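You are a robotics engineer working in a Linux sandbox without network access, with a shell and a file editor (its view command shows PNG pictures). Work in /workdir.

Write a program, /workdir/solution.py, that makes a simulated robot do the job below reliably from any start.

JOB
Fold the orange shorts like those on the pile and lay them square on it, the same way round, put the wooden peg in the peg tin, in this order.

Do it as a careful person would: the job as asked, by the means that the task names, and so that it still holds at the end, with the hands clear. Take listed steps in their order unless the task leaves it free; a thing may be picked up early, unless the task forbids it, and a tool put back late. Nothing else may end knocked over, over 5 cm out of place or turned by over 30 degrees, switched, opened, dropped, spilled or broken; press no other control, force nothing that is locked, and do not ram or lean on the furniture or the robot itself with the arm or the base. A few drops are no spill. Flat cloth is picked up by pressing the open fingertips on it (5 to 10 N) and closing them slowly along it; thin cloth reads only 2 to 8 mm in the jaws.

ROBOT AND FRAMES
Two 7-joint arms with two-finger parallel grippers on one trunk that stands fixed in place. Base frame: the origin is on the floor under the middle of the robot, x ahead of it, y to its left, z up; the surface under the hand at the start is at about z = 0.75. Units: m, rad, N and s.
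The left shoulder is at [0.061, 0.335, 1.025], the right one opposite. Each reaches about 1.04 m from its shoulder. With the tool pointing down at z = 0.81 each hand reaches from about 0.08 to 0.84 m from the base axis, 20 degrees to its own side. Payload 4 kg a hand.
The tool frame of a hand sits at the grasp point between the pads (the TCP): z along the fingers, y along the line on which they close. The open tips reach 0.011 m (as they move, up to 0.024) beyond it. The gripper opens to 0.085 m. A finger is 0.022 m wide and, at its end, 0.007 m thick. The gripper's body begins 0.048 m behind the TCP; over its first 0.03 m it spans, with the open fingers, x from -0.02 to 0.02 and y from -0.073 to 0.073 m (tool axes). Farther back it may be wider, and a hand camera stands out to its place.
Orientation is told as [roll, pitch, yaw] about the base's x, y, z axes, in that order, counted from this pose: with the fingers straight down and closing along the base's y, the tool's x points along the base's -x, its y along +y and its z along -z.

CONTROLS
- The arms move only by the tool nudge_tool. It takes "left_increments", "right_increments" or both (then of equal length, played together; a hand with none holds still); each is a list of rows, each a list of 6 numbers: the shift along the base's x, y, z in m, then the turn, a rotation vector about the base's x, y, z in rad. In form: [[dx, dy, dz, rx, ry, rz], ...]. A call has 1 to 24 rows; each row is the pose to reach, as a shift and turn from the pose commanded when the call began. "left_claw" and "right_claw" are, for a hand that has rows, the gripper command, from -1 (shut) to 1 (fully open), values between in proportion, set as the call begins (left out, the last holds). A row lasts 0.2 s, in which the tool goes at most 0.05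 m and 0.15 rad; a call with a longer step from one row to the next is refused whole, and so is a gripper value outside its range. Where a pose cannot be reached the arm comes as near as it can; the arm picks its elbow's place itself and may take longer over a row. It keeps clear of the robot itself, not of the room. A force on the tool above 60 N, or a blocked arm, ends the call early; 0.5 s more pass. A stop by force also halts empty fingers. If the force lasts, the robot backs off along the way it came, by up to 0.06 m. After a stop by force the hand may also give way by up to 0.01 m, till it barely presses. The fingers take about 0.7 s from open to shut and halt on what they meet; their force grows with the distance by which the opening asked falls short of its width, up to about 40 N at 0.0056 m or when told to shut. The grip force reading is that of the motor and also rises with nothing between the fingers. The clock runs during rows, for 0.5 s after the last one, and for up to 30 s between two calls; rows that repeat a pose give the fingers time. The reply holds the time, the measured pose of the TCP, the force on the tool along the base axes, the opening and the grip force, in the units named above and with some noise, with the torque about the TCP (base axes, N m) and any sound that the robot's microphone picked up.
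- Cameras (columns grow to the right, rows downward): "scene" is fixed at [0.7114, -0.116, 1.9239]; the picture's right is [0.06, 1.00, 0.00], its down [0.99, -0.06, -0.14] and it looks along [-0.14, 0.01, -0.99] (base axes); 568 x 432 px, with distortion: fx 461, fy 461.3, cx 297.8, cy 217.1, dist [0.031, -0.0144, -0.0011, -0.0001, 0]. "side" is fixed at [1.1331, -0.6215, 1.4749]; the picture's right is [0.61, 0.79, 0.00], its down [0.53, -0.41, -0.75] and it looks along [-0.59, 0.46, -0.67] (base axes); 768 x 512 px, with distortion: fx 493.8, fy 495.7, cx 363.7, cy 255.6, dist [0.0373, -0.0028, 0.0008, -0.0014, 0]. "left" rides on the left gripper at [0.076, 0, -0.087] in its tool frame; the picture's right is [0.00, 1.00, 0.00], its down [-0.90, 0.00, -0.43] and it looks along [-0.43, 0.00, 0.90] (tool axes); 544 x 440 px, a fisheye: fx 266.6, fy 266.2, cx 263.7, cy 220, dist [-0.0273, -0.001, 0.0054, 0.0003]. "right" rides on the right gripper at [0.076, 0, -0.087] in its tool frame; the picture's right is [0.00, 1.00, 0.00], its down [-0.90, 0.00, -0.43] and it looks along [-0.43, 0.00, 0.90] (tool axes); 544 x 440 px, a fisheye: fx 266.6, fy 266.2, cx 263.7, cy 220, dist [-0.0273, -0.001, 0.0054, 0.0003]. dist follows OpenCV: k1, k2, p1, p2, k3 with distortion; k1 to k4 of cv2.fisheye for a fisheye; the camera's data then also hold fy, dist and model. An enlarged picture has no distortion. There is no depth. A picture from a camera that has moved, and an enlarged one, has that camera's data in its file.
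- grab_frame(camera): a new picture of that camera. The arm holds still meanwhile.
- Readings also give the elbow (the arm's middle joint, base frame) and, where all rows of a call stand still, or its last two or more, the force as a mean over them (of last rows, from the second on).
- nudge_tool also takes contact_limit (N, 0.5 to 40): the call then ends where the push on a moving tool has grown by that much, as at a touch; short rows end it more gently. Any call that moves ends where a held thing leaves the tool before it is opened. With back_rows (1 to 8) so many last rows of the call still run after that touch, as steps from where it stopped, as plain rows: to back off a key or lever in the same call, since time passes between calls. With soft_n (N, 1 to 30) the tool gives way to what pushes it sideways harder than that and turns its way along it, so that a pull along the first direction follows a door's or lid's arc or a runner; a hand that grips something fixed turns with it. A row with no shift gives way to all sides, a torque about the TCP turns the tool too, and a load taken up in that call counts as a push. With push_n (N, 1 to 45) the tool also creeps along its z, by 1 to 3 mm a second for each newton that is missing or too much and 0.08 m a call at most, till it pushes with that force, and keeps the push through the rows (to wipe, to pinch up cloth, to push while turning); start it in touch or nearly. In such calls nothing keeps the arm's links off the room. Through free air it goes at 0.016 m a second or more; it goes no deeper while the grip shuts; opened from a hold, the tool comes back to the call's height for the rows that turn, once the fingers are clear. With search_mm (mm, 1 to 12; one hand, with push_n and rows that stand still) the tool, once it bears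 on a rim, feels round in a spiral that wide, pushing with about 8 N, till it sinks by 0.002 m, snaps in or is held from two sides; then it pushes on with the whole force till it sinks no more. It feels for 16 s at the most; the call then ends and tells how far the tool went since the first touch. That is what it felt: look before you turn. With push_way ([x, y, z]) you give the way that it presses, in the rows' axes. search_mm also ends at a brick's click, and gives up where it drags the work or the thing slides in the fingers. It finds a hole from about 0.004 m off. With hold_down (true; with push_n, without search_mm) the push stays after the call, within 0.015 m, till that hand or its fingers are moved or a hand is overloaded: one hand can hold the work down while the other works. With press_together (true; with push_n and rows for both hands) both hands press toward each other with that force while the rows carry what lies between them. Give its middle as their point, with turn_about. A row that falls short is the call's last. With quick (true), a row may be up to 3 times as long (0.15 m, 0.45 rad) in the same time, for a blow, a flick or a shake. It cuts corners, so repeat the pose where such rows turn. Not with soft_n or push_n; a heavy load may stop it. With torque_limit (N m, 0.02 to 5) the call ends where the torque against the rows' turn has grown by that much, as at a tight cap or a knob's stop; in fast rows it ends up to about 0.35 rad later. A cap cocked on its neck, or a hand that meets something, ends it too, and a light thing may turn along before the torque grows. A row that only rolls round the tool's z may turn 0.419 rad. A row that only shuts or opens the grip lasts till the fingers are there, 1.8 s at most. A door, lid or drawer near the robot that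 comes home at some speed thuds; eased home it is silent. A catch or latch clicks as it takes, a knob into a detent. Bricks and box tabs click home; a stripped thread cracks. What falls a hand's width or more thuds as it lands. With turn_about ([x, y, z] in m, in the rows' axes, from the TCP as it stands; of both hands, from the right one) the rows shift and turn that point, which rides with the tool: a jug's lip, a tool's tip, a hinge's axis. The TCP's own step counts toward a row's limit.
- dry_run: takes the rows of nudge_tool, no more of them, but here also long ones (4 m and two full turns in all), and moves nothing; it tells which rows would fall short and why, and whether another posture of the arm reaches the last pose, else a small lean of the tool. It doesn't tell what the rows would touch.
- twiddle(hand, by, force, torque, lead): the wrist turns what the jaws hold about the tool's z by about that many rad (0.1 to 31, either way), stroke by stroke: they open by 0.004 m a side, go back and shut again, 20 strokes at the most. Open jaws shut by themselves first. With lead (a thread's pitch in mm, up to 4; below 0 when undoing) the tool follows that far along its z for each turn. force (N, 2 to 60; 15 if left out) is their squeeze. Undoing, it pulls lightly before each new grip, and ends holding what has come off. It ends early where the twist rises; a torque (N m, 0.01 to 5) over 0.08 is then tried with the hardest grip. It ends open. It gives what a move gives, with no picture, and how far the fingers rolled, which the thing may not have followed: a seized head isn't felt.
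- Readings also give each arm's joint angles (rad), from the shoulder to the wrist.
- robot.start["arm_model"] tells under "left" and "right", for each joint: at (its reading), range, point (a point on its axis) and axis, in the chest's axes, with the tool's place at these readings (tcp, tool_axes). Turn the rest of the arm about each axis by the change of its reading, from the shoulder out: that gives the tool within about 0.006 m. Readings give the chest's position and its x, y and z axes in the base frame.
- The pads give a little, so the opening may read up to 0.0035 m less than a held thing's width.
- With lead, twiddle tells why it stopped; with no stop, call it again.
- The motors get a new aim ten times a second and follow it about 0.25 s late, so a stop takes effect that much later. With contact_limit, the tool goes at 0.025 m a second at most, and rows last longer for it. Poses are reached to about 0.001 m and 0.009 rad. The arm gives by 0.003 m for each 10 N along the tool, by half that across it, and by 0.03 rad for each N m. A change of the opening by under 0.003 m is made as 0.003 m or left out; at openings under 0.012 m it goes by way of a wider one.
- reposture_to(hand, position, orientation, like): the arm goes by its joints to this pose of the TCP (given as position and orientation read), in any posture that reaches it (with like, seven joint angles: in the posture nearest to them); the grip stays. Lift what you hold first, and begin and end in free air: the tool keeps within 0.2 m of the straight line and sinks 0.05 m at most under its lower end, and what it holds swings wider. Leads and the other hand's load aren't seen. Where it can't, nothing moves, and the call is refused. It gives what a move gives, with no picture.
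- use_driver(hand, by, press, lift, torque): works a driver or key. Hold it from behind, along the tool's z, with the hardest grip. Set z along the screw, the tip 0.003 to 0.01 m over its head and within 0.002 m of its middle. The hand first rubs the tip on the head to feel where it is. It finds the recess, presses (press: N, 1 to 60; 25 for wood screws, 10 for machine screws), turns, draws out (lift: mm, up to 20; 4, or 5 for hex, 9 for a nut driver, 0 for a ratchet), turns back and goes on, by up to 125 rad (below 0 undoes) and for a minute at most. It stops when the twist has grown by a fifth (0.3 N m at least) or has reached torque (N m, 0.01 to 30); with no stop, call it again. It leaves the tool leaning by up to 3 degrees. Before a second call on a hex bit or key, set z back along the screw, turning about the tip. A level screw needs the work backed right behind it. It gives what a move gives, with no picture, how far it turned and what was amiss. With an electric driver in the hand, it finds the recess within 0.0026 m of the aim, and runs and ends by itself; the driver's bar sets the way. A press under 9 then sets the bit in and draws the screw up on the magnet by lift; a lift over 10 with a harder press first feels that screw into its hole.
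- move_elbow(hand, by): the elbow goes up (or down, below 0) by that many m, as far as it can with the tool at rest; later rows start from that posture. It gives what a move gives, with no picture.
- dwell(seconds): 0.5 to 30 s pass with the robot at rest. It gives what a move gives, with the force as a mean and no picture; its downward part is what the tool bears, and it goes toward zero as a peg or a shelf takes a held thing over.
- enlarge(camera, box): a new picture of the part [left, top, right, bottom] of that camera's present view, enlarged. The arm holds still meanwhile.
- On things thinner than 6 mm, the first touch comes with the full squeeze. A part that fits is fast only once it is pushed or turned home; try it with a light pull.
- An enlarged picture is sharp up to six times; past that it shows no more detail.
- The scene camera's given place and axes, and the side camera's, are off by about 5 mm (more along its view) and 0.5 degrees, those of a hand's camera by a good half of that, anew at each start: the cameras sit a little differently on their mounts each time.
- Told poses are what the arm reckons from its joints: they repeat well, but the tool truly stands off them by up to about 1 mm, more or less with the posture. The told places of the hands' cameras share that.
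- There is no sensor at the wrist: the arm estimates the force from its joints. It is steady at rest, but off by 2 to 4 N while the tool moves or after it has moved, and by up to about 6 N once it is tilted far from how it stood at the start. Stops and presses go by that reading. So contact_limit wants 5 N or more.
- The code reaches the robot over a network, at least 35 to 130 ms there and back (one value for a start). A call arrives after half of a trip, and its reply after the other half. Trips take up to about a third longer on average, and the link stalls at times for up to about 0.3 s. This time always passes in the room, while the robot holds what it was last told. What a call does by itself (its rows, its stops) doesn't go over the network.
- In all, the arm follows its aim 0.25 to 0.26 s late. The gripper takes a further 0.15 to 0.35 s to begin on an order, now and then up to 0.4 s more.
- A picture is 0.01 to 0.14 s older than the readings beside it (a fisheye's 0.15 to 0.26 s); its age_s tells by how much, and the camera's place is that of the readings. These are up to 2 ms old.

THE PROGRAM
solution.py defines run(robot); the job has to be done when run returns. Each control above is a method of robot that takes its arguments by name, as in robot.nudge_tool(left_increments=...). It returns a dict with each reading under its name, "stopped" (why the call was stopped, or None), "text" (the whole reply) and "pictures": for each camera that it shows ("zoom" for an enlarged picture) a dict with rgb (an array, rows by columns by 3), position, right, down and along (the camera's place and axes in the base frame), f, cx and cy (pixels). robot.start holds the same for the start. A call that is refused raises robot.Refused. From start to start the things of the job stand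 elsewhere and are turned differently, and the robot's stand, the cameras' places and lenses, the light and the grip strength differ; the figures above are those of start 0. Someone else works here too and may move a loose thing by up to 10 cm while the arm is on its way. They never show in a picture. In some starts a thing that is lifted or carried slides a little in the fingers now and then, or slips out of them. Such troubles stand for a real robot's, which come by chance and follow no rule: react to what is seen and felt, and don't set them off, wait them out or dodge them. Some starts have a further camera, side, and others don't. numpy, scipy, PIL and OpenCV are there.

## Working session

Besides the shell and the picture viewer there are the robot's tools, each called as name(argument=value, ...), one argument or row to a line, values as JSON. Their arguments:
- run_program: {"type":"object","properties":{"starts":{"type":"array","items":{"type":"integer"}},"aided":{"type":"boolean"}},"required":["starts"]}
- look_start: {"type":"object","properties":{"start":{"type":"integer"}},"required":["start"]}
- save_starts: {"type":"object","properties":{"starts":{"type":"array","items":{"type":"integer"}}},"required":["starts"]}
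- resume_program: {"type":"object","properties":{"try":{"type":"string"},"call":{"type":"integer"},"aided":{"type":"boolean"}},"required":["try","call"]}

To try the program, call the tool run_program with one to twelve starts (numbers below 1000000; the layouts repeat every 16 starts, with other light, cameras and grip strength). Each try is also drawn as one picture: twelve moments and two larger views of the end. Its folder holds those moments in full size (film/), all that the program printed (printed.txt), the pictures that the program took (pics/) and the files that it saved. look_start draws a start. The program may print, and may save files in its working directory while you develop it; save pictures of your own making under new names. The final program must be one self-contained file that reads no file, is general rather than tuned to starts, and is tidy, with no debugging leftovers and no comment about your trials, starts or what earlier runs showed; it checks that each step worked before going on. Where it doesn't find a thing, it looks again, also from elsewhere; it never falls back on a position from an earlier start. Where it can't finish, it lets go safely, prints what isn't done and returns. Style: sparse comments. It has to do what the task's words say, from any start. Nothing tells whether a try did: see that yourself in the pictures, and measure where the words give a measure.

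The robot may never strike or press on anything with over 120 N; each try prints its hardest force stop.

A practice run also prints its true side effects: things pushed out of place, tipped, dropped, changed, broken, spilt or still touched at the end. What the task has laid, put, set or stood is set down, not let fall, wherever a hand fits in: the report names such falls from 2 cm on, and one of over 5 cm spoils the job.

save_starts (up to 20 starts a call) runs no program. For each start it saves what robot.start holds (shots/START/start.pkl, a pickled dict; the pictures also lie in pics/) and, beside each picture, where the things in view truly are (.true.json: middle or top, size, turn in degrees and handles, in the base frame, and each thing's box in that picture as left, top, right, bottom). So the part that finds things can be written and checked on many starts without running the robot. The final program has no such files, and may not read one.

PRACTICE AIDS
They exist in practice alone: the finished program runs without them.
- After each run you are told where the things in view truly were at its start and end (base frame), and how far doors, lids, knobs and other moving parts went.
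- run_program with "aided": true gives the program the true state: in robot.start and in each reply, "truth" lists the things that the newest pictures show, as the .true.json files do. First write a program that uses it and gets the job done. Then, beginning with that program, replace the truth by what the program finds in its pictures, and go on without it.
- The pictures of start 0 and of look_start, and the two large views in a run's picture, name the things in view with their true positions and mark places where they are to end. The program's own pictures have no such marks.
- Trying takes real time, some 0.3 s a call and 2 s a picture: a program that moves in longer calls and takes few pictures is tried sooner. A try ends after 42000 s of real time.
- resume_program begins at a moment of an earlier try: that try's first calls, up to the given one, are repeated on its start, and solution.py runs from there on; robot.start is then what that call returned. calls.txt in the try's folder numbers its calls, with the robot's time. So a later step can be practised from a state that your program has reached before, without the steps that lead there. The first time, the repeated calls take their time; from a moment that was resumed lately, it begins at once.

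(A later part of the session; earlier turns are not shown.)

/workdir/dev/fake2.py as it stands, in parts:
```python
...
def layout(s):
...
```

View /tmp/s.png

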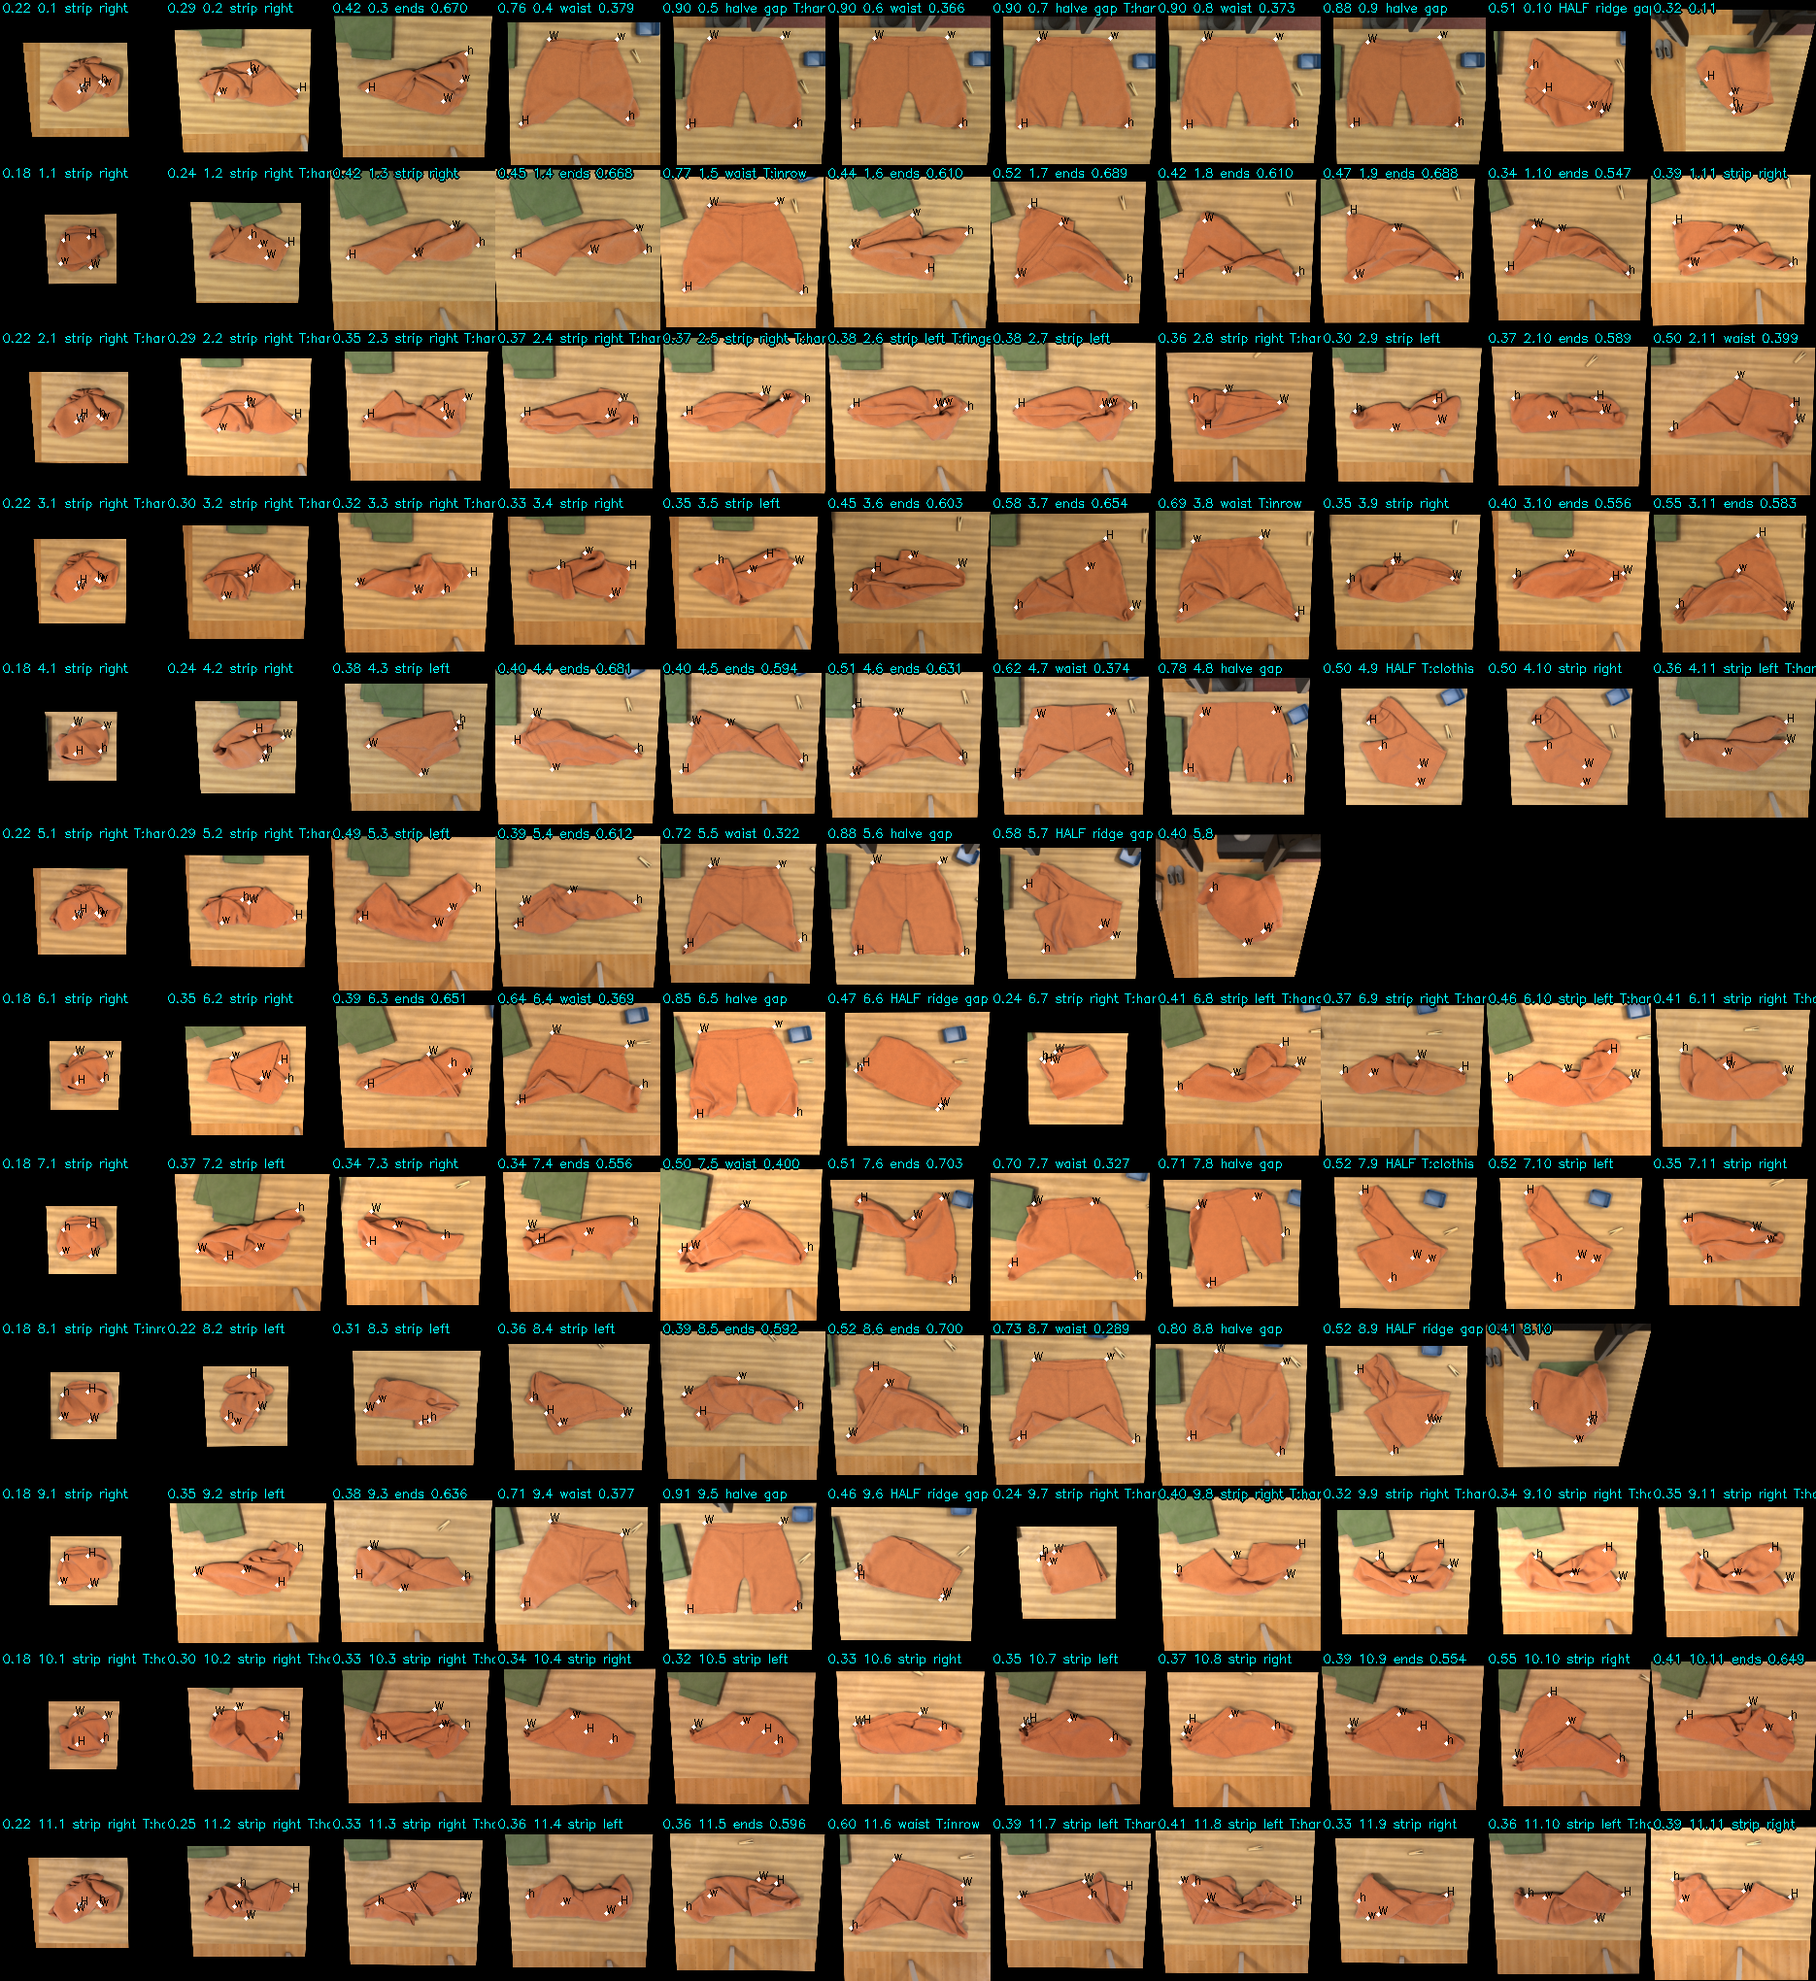

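```bash
cd /workdir && grep -E "INSEAM|HELD|HALF|OPEN|VARIANT|SITE" runs/012_start{0,4,5,6,7,8,9}/log.txt | cut -c1-170; python3 dev/big.py 440 0.36 4 012.6.5 012.6.6 012.6.7 012.5.6 012.9.5 012.9.6 012.9.7 012.0.9; ls /tmp/*.png | head -30; cat dev/big.py
```

```text
runs/012_start0/log.txt:VARIANT 0 {'closing': 0, 'gap': 0.045, 'relax': 0.09, 'more': 0.0, 'height': 0.04, 'taut': 0.008, 'lean': 0.5, 'brush': 0.0, 'force': 6}
runs/012_start0/log.txt:SITE [ 0.31  -0.015  0.   ] cost 0.00007
runs/012_start0/log.txt:SITE2 [ 0.615  0.26  -2.094] cost 0.00000
runs/012_start0/log.txt:OPEN [ 0.31790042 -0.01800912 -0.00790161] 0.19 off [ 0.008 -0.003 -0.008]
runs/012_start0/log.txt:INSEAM [0.305 0.   ] bite 0.020 notch 0.024
runs/012_start0/log.txt:INSEAM [0.305 0.   ] bite 0.020 notch 0.024
runs/012_start0/log.txt:OPEN [ 0.310702   -0.01314718 -0.0203122 ] 0.2 off [ 0.001  0.002 -0.02 ]
runs/012_start0/log.txt:INSEAM [ 0.31  -0.003] bite 0.019 notch 0.024
runs/012_start0/log.txt:INSEAM [ 0.31  -0.003] bite 0.019 notch 0.024
runs/012_start0/log.txt:OPEN [ 0.32422727 -0.00423785  0.01346168] 0.29 off [0.014 0.011 0.013]
runs/012_start0/log.txt:INSEAM [0.375 0.087] bite 0.019 notch -0.046
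runs/012_start0/log.txt:INSEAM [0.375 0.087] bite 0.019 notch -0.046
runs/012_start0/log.txt:HELD {'left': 0.0053, 'right': 0.0067}
runs/012_start0/log.txt:HALF [ 0.679  0.287 -2.048] 0.55 off [0.064 0.027 0.047]
runs/012_start0/log.txt:HELD {'left': 0.0064, 'right': 0.0039}
runs/012_start0/log.txt:PEG HELD 0.0151
runs/012_start4/log.txt:VARIANT 4 {'closing': 1, 'gap': 0.034, 'relax': 0.09, 'more': 0.0, 'height': 0.04, 'taut': 0.0, 'lean': 0.5, 'brush': 0.0, 'force': 9}
runs/012_start4/log.txt:SITE [0.31  0.135 0.   ] cost 0.00183
runs/012_start4/log.txt:SITE2 [ 0.645  0.44  -2.356] cost 0.00015
runs/012_start4/log.txt:OPEN [0.32550372 0.11745451 0.0216081 ] 0.22 off [ 0.016 -0.018  0.022]
runs/012_start4/log.txt:INSEAM [ 0.375 -0.09 ] bite 0.018 notch -0.004
runs/012_start4/log.txt:INSEAM [ 0.375 -0.09 ] bite 0.018 notch -0.004
runs/012_start4/log.txt:HELD {'left': 0.0035, 'right': 0.0073}
runs/012_start4/log.txt:HALF [ 0.732  0.45  -2.481] 0.58 off [ 0.087  0.01  -0.125]
runs/012_start4/log.txt:PEG HELD 0.015
runs/012_start5/log.txt:VARIANT 5 {'closing': 2, 'gap': 0.034, 'relax': 0.09, 'more': 0.0, 'height': 0.055, 'taut': 0.0, 'lean': 0.0, 'brush': 0.0, 'force': 9}
runs/012_start5/log.txt:SITE [0.31 0.12 0.  ] cost 0.00060
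runs/012_start5/log.txt:SITE2 [ 0.51   0.41  -2.094] cost 0.00000
runs/012_start5/log.txt:OPEN [ 0.34361135  0.10610113 -0.00198781] 0.15 off [ 0.034 -0.014 -0.002]
runs/012_start5/log.txt:INSEAM [ 0.43  -0.084] bite 0.019 notch -0.006
runs/012_start5/log.txt:INSEAM [ 0.43  -0.084] bite 0.019 notch -0.006
runs/012_start5/log.txt:HELD {'left': 0.0084, 'right': 0.0072}
runs/012_start5/log.txt:HALF [ 0.545  0.395 -2.067] 0.63 off [ 0.035 -0.015  0.027]
runs/012_start5/log.txt:HELD {'left': 0.0076, 'right': 0.004}
runs/012_start5/log.txt:PEG HELD 0.0149
runs/012_start6/log.txt:VARIANT 6 {'closing': 0, 'gap': 0.045, 'relax': 0.06, 'more': 0.0, 'height': 0.04, 'taut': 0.0, 'lean': 0.5, 'brush': 0.04, 'force': 6}
runs/012_start6/log.txt:SITE [ 0.415 -0.09   0.087] cost 0.00152
runs/012_start6/log.txt:SITE2 [ 0.66   0.275 -2.269] cost 0.00007
runs/012_start6/log.txt:OPEN [ 0.42727646 -0.09018083  0.07404137] 0.11 off [ 0.012 -0.    -0.013]
runs/012_start6/log.txt:INSEAM [0.33  0.003] bite 0.018 notch 0.025
runs/012_start6/log.txt:INSEAM [0.33  0.003] bite 0.018 notch 0.025
runs/012_start6/log.txt:HELD {'left': 0.0056, 'right': 0.004}
runs/012_start6/log.txt:HALF [ 0.701  0.272 -2.246] 0.12 off [ 0.041 -0.003  0.023]
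runs/012_start6/log.txt:HELD {'left': 0.0072, 'right': 0.0072}
runs/012_start6/log.txt:PEG HELD 0.0152
runs/012_start7/log.txt:VARIANT 7 {'closing': 1, 'gap': 0.045, 'relax': 0.06, 'more': 0.0, 'height': 0.055, 'taut': 0.0, 'lean': 0.0, 'brush': 0.04, 'force': 6}
runs/012_start7/log.txt:SITE [0.37  0.06  0.087] cost 0.00485
runs/012_start7/log.txt:SITE2 [ 0.645  0.44  -2.356] cost 0.00014
runs/012_start7/log.txt:OPEN [4.40174963e-01 1.20895053e-01 1.30713919e-04] 0.56 off [ 0.07   0.061 -0.087]
runs/012_start7/log.txt:OPEN [0.37369913 0.06031444 0.07365608] 0.22 off [ 0.004  0.    -0.014]
runs/012_start7/log.txt:INSEAM [ 0.43  -0.081] bite 0.018 notch -0.013
runs/012_start7/log.txt:INSEAM [ 0.43  -0.081] bite 0.018 notch -0.013
runs/012_start7/log.txt:HELD {'left': 0.0045, 'right': 0.0083}
runs/012_start7/log.txt:HALF [ 0.685  0.451 -2.198] 0.6 off [0.04  0.011 0.159]
runs/012_start7/log.txt:PEG HELD 0.0157
runs/012_start8/log.txt:VARIANT 8 {'closing': 2, 'gap': 0.045, 'relax': 0.09, 'more': 0.0, 'height': 0.04, 'taut': 0.008, 'lean': 0.5, 'brush': 0.0, 'force': 6}
runs/012_start8/log.txt:SITE [ 0.4    0.12  -0.175] cost 0.00180
runs/012_start8/log.txt:SITE2 [ 0.525  0.35  -2.094] cost 0.00000
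runs/012_start8/log.txt:OPEN [ 0.43059077  0.11034441 -0.17665188] 0.14 off [ 0.031 -0.01  -0.002]
runs/012_start8/log.txt:INSEAM [ 0.38 -0.09] bite 0.019 notch -0.011
runs/012_start8/log.txt:INSEAM [ 0.38 -0.09] bite 0.019 notch -0.011
runs/012_start8/log.txt:HELD {'left': 0.0079, 'right': 0.0047}
runs/012_start8/log.txt:HALF [ 0.589  0.33  -2.066] 0.6 off [ 0.064 -0.02   0.029]
runs/012_start8/log.txt:HELD {'left': 0.0047, 'right': 0.0072}
runs/012_start8/log.txt:PEG HELD 0.0151
runs/012_start9/log.txt:VARIANT 9 {'closing': 0, 'gap': 0.034, 'relax': 0.09, 'more': 0.0, 'height': 0.055, 'taut': 0.008, 'lean': 0.0, 'brush': 0.0, 'force': 9}
runs/012_start9/log.txt:SITE [0.325 0.06  0.   ] cost 0.00050
runs/012_start9/log.txt:SITE2 [ 0.585  0.35  -2.094] cost 0.00000
runs/012_start9/log.txt:OPEN [ 3.41279879e-01  5.44910351e-02 -1.61893618e-05] 0.08 off [ 0.016 -0.006 -0.   ]
runs/012_start9/log.txt:INSEAM [0.32 0.  ] bite 0.018 notch 0.023
runs/012_start9/log.txt:INSEAM [0.32 0.  ] bite 0.018 notch 0.023
runs/012_start9/log.txt:HELD {'left': 0.0043, 'right': 0.0043}
runs/012_start9/log.txt:HALF [ 0.616  0.363 -2.099] 0.16 off [ 0.031  0.013 -0.005]
runs/012_start9/log.txt:HELD {'left': 0.0084, 'right': 0.0064}
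runs/012_start9/log.txt:PEG HELD 0.0148
/tmp/m0.png
/tmp/m1.png
/tmp/m_right.png
/tmp/m_side.png
/tmp/s.png
/tmp/s1.png
/tmp/s2.png
/tmp/s3.png
/tmp/sites0.png
/tmp/sites8.png
import sys; sys.path.insert(0,'/workdir'); sys.path.insert(0,'/workdir/dev')
import numpy as np,cv2,looks
size,half,cols=int(sys.argv[1]),float(sys.argv[2]),int(sys.argv[3]); ims=[]
for a in sys.argv[4:]:
    r,s,k=a.split('.'); ims.append(looks.tile(f'/workdir/runs/{r}_start{s}/look{int(k):02d}.pkl',size,half,a))
ims+=[ims[0]*0]*(-len(ims)%cols); cv2.imwrite('/tmp/s.png',np.vstack([np.hstack(ims[i:i+cols]) for i in range(0,len(ims),cols)]))
```

View /tmp/s.png

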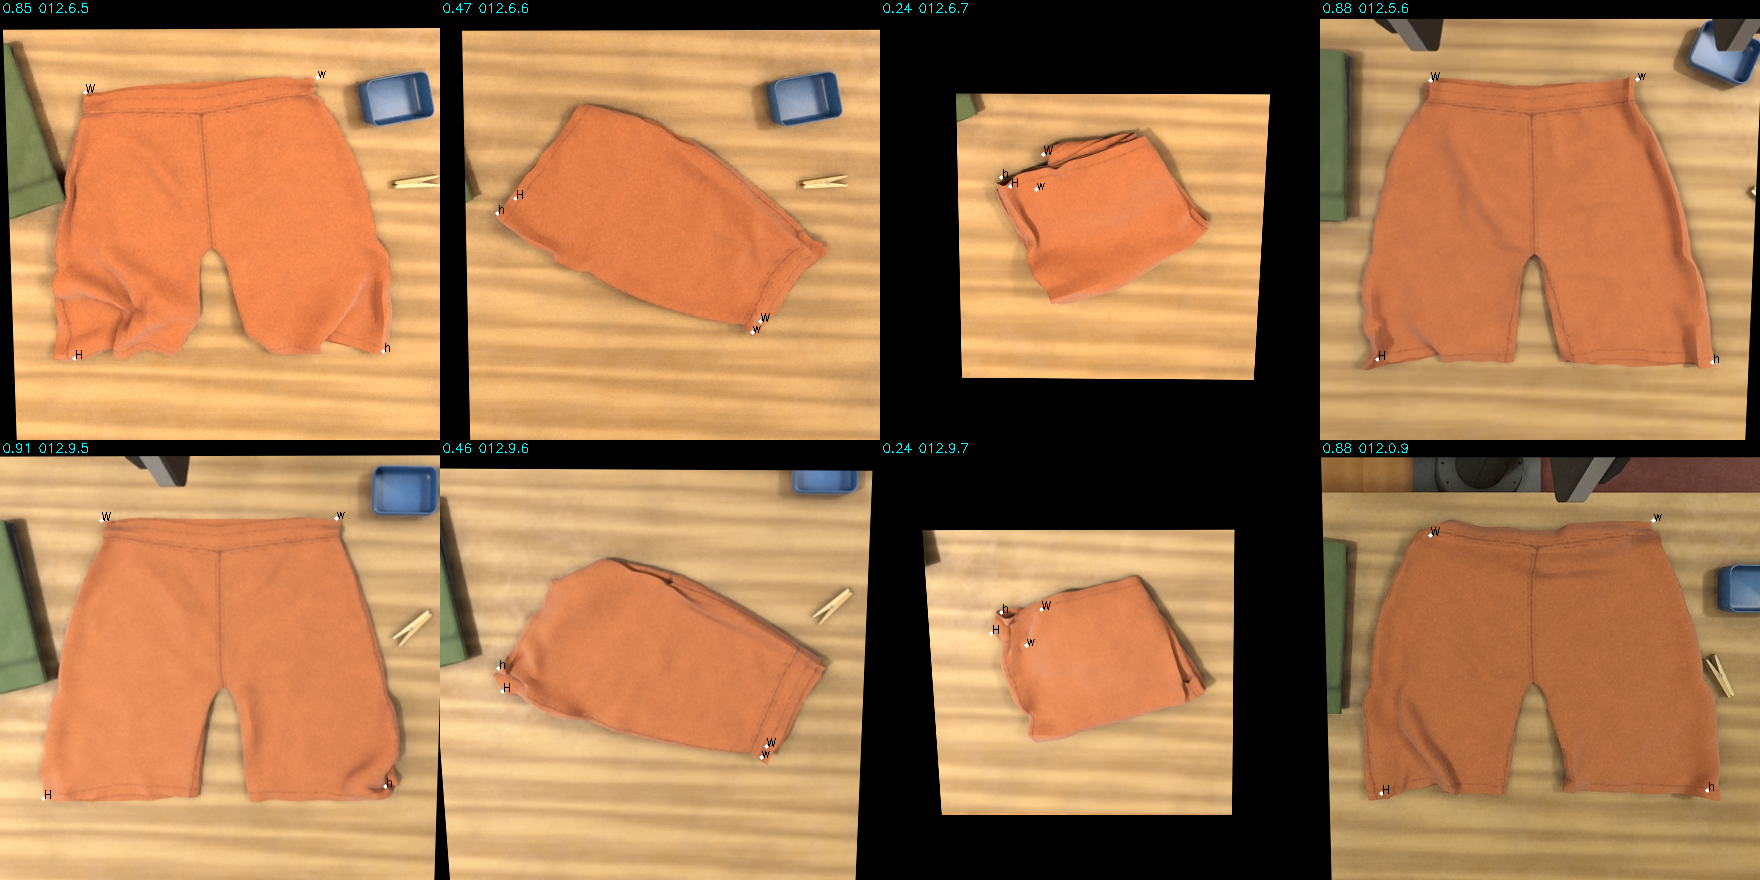

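```bash
cd /workdir && awk '/LOOK 4/,/LOOK 7/' runs/012_start6/log.txt | cut -c1-200; cat dev/t13.py
```

```text
LOOK 4 area 0.160 ([[0.896, -0.372, 0.752], [0.819, 0.258, 0.758], [0.614, 0.181, 0.755], [0.54, -0.196, 0.764]], [0.573, -0.012, 0.752], 0.64, 0.791)
WAIST [ 0.57579526 -0.01219772 -0.19102449] 0.08
WAIST BY TRUTH
PAIR gap 0.366 [0.62 0.18] [ 0.54 -0.2 ] [ 0.646  0.162  0.772  1.377 -0.    -0.   ] [ 0.577 -0.197  0.772  4.519  0.     0.   ]
ACT waist
  n21  4s t126.6 l 0.645 0.162 0.812 w45.2 F1 r 0.577 -0.198 0.812 w45.2 F1
  n1 c 20s t129.2 l 0.646 0.161 0.775 w45.6 F2 r 0.577 -0.197 0.775 w45.2 F2 stopped in row 1 (left hand): the force on the tool changed by as much as was asked; the commanded pose now lies on the row
  n1 p 10s t129.9 l 0.646 0.161 0.775 w45.6 F4 r 0.577 -0.197 0.775 w45.2 F3
  n2 p 57s t133.1 l 0.647 0.160 0.777 w5.6 F6 r 0.579 -0.196 0.777 w5.2 F6
  n14  52s t137.4 l 0.680 0.082 1.324 w5.2 F1 r 0.678 -0.261 1.326 w4.8 F1
  n2 c 20s t139.1 l 0.679 0.096 1.325 w5.2 F4 r 0.677 -0.273 1.326 w4.8 F3 stopped in row 2 (right hand): the force on the tool changed by as much as was asked; the commanded pose now lies on the row'
SPAN 0.369 from 0.344 True
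  n5  27s t141.5 l 0.838 0.126 1.281 w5.2 F2 r 0.869 -0.232 1.279 w4.8 F2
  n8  21s t143.8 l 0.837 0.127 1.165 w5.2 F3 r 0.869 -0.230 1.166 w4.4 F2
  n13  50s t147.9 l 0.440 0.091 0.790 w5.2 F0 r 0.471 -0.264 0.790 w4.0 F1
  n1  14s t149.3 l 0.440 0.091 0.789 w40.0 F0 r 0.471 -0.264 0.790 w40.0 F1
  n5  3s t150.9 l 0.430 0.090 0.899 w40.0 F1 r 0.462 -0.265 0.899 w40.0 F2
  n13  3s t154.2 l 0.411 0.201 1.270 w84.8 F1 r 0.410 -0.200 1.270 w84.8 F2
LOOK 5 area 0.210 ([[0.878, -0.295, 0.757], [0.867, 0.211, 0.759], [0.418, 0.103, 0.751], [0.443, -0.276, 0.758]], [0.423, -0.088, 0.752], 0.85, 0.792)
OPEN [ 0.42727646 -0.09018083  0.07404137] 0.11 off [ 0.012 -0.    -0.013]
INSEAM [0.33  0.003] bite 0.018 notch 0.025
INSEAM [0.33  0.003] bite 0.018 notch 0.025
ACT halve gap 0.187 [ 0.43 -0.09  0.77  3.22  0.9   0.07] [ 0.76 -0.06  0.77  3.22  0.2   0.01]
  n15  13s t163.2 l 0.434 -0.090 0.794 w40.0 F3 r 0.756 -0.062 0.786 w80.0 F1
  n1 c 18s t165.0 l 0.435 -0.090 0.775 w40.0 F4 r 0.757 -0.064 0.767 w80.4 F2 stopped in row 1 (right hand): the force on the tool changed by as much as was asked; the commanded pose now lies on the r
  n1 p 10s t165.8 l 0.435 -0.090 0.775 w40.0 F6 r 0.757 -0.064 0.767 w80.4 F3
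  n2 p 107s t171.6 l 0.437 -0.090 0.776 w5.6 F7 r 0.757 -0.060 0.778 w4.0 F7
HELD {'left': 0.0056, 'right': 0.004}
  n21  79s t177.1 l 0.570 0.051 1.117 w4.4 F3 r 0.750 -0.203 1.114 w3.6 F4
  n12  45s t180.7 l 0.899 0.062 1.080 w3.6 F3 r 0.712 -0.182 1.080 w3.6 F4
  n11  44s t183.6 l 0.836 0.111 0.964 w3.2 F4 r 0.647 -0.134 0.965 w3.6 F4
  n7  43s t186.6 l 0.679 0.235 0.790 w3.2 F2 r 0.490 -0.013 0.791 w3.6 F4
  n1  19s t188.7 l 0.678 0.236 0.790 w40.0 F2 r 0.489 -0.013 0.791 w40.4 F3
  n6  8s t190.7 l 0.628 0.276 0.894 w40.4 F1 r 0.440 0.027 0.895 w40.4 F2
  n17  4s t195.7 l 0.410 0.200 1.270 w85.2 F2 r 0.409 -0.200 1.271 w85.2 F2
LOOK 6 area 0.116 ([[0.616, -0.24, 0.752], [0.64, -0.27, 0.766], [0.836, 0.148, 0.76], [0.817, 0.161, 0.751]], [0.69, 0.265, 0.77], 0.47, 0.785)
HALF [ 0.701  0.272 -2.246] 0.12 off [ 0.041 -0.003  0.023]
ACT ridge gap 0.213 [ 0.55  0.04  0.78  2.47  0.08 -0.06] [ 0.73 -0.1   0.78  2.47  0.   -0.  ]
  n15  10s t200.2 l 0.553 0.042 0.795 w50.4 F2 r 0.726 -0.096 0.794 w50.4 F2
  n1 c 25s t201.7 l 0.554 0.042 0.777 w50.4 F4 r 0.726 -0.096 0.776 w50.4 F4
  n1 p 24s t202.5 l 0.554 0.042 0.776 w50.4 F5 r 0.726 -0.097 0.775 w50.4 F4
  n2 p 124s t206.0 l 0.554 0.040 0.781 w7.2 F7 r 0.725 -0.096 0.779 w7.2 F6
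HELD {'left': 0.0072, 'right': 0.0072}
  n10  82s t208.6 l 0.574 0.065 1.096 w6.4 F4 r 0.705 -0.120 1.095 w6.8 F3
  n10  73s t211.3 l 0.609 -0.175 1.093 w6.4 F1 r 0.704 -0.364 1.092 w6.8 F2 right hand out of reach, approached as far as the arm can: row 6 (row 6: joint 1, 6 at its end (1 is at the shoulder); short
TROUBLE a hand fell short
  n8  59s t213.5 l 0.779 0.023 0.852 w6.4 F8 r 0.779 -0.203 0.850 w6.8 F6
  n1  43s t215.9 l 0.779 0.022 0.850 w40.4 F1 r 0.779 -0.200 0.848 w40.0 F2
  n5  6s t217.7 l 0.767 0.037 0.959 w40.4 F1 r 0.774 -0.212 0.960 w40.0 F1
  n12  2s t220.9 l 0.410 0.201 1.270 w85.2 F1 r 0.410 -0.199 1.271 w85.2 F1
LOOK 7 area 0.063 ([[0.736, -0.256, 0.755], [0.722, -0.27, 0.777], [0.741, -0.213, 0.755], [0.684, -0.201, 0.752]], [0.746, -0.05, 0.751], 0.24, 0.818)
import sys,glob; sys.path.insert(0,'/workdir/dev')
import numpy as np, sol as S, looks
rows=[]
for run in sorted(glob.glob('/workdir/runs/%s_*'%sys.argv[1])):
  A=looks.acts(run.split('/')[-1])
  for k in A:
    prev=A.get(k-1,[''])
    if not prev or not prev[0].startswith('ends') or any(p.startswith('T:') for p in prev): continue
    d=looks.load(run+'/look%02d.pkl'%k)
    c=S.Cloth([p.flat(z=0.753) for p in d['pics']], S.grow(d['mask'],16))
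    lie,m=c.waist(np.array([0.49,d['site'][1],0])); W=np.array(d['truth']['own_corners'])[2:,:2]
    P=S.place(lie,[S.WAIST,S.WAIST*[1,-1]]); err=min(np.linalg.norm(P-W,axis=1).max(),np.linalg.norm(P[::-1]-W,axis=1).max())
    rows.append((m,err,S.norm(W[0]-W[1]),c.area,*(lie-[0,d['site'][1],0]),prev[1],run[14:]+'.%d'%k))
for r in sorted(rows): print('misfit %.2f err %.3f WW %.2f area %.3f lie %.2f %.2f %.2f span %s %s'%r)
```

```bash
cd /workdir && python3 - <<'E'
import sys; sys.path.insert(0,'dev')
import fake2, numpy as np, os
for s in range(16):
    if not os.path.exists(f'shots/{s}'): continue
    pile,tin,peg,t=fake2.layout(s)
    print(s,'pile',pile.round(2),'tin',tin.round(2),'peg',peg.round(2),'shorts',np.round(t['centre'][:2],2))
E
```

```text
0 pile [ 0.35 -0.31 -0.05] tin [0.43 0.34 1.57] peg [0.57 0.29 0.49] shorts [ 0.82 -0.48]
1 pile [ 0.31 -0.25  0.34] tin [ 0.34  0.45 -1.27] peg [0.51 0.39 0.26] shorts [0.47 0.05]
2 pile [ 0.28 -0.29  0.02] tin [ 0.32  0.3  -0.99] peg [ 0.52  0.34 -0.77] shorts [ 0.75 -0.43]
3 pile [ 0.28 -0.17  0.  ] tin [ 0.32  0.4  -1.64] peg [ 0.51  0.46 -0.1 ] shorts [ 0.76 -0.34]
4 pile [ 0.4  -0.15  0.  ] tin [ 0.39  0.44 -1.12] peg [ 0.57  0.42 -2.84] shorts [0.54 0.03]
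5 pile [ 0.29 -0.17 -0.02] tin [ 0.3   0.42 -1.97] peg [ 0.54  0.5  -2.27] shorts [ 0.76 -0.33]
6 pile [ 0.36 -0.4   0.33] tin [ 0.45  0.23 -1.4 ] peg [ 0.59  0.27 -1.47] shorts [ 0.54 -0.12]
7 pile [ 0.5  -0.13 -0.16] tin [ 0.42  0.38 -1.82] peg [0.58 0.47 1.97] shorts [0.52 0.1 ]
8 pile [ 0.39 -0.24  0.05] tin [ 0.34  0.23 -1.66] peg [ 0.45  0.35 -2.39] shorts [ 0.47 -0.05]
9 pile [ 0.35 -0.29  0.23] tin [ 0.3   0.34 -1.59] peg [0.52 0.36 2.29] shorts [0.47 0.  ]
10 pile [ 0.38 -0.3  -0.28] tin [ 0.35  0.19 -2.08] peg [0.48 0.28 1.06] shorts [ 0.49 -0.12]
11 pile [ 0.28 -0.37  0.07] tin [0.36 0.27 1.55] peg [ 0.52  0.24 -1.41] shorts [ 0.76 -0.51]
12 pile [ 0.34 -0.31  0.02] tin [ 0.35  0.23 -1.82] peg [ 0.5   0.28 -0.49] shorts [ 0.8  -0.47]
13 pile [ 0.28 -0.29  0.09] tin [ 0.32  0.37 -1.54] peg [ 0.45  0.31 -1.06] shorts [ 0.75 -0.38]
14 pile [ 0.29 -0.29  0.03] tin [ 0.31  0.38 -1.9 ] peg [ 0.49  0.36 -2.84] shorts [ 0.76 -0.37]
15 pile [ 0.29 -0.32  0.03] tin [ 0.34  0.3  -1.48] peg [0.51 0.27 0.77] shorts [ 0.74 -0.49]
```

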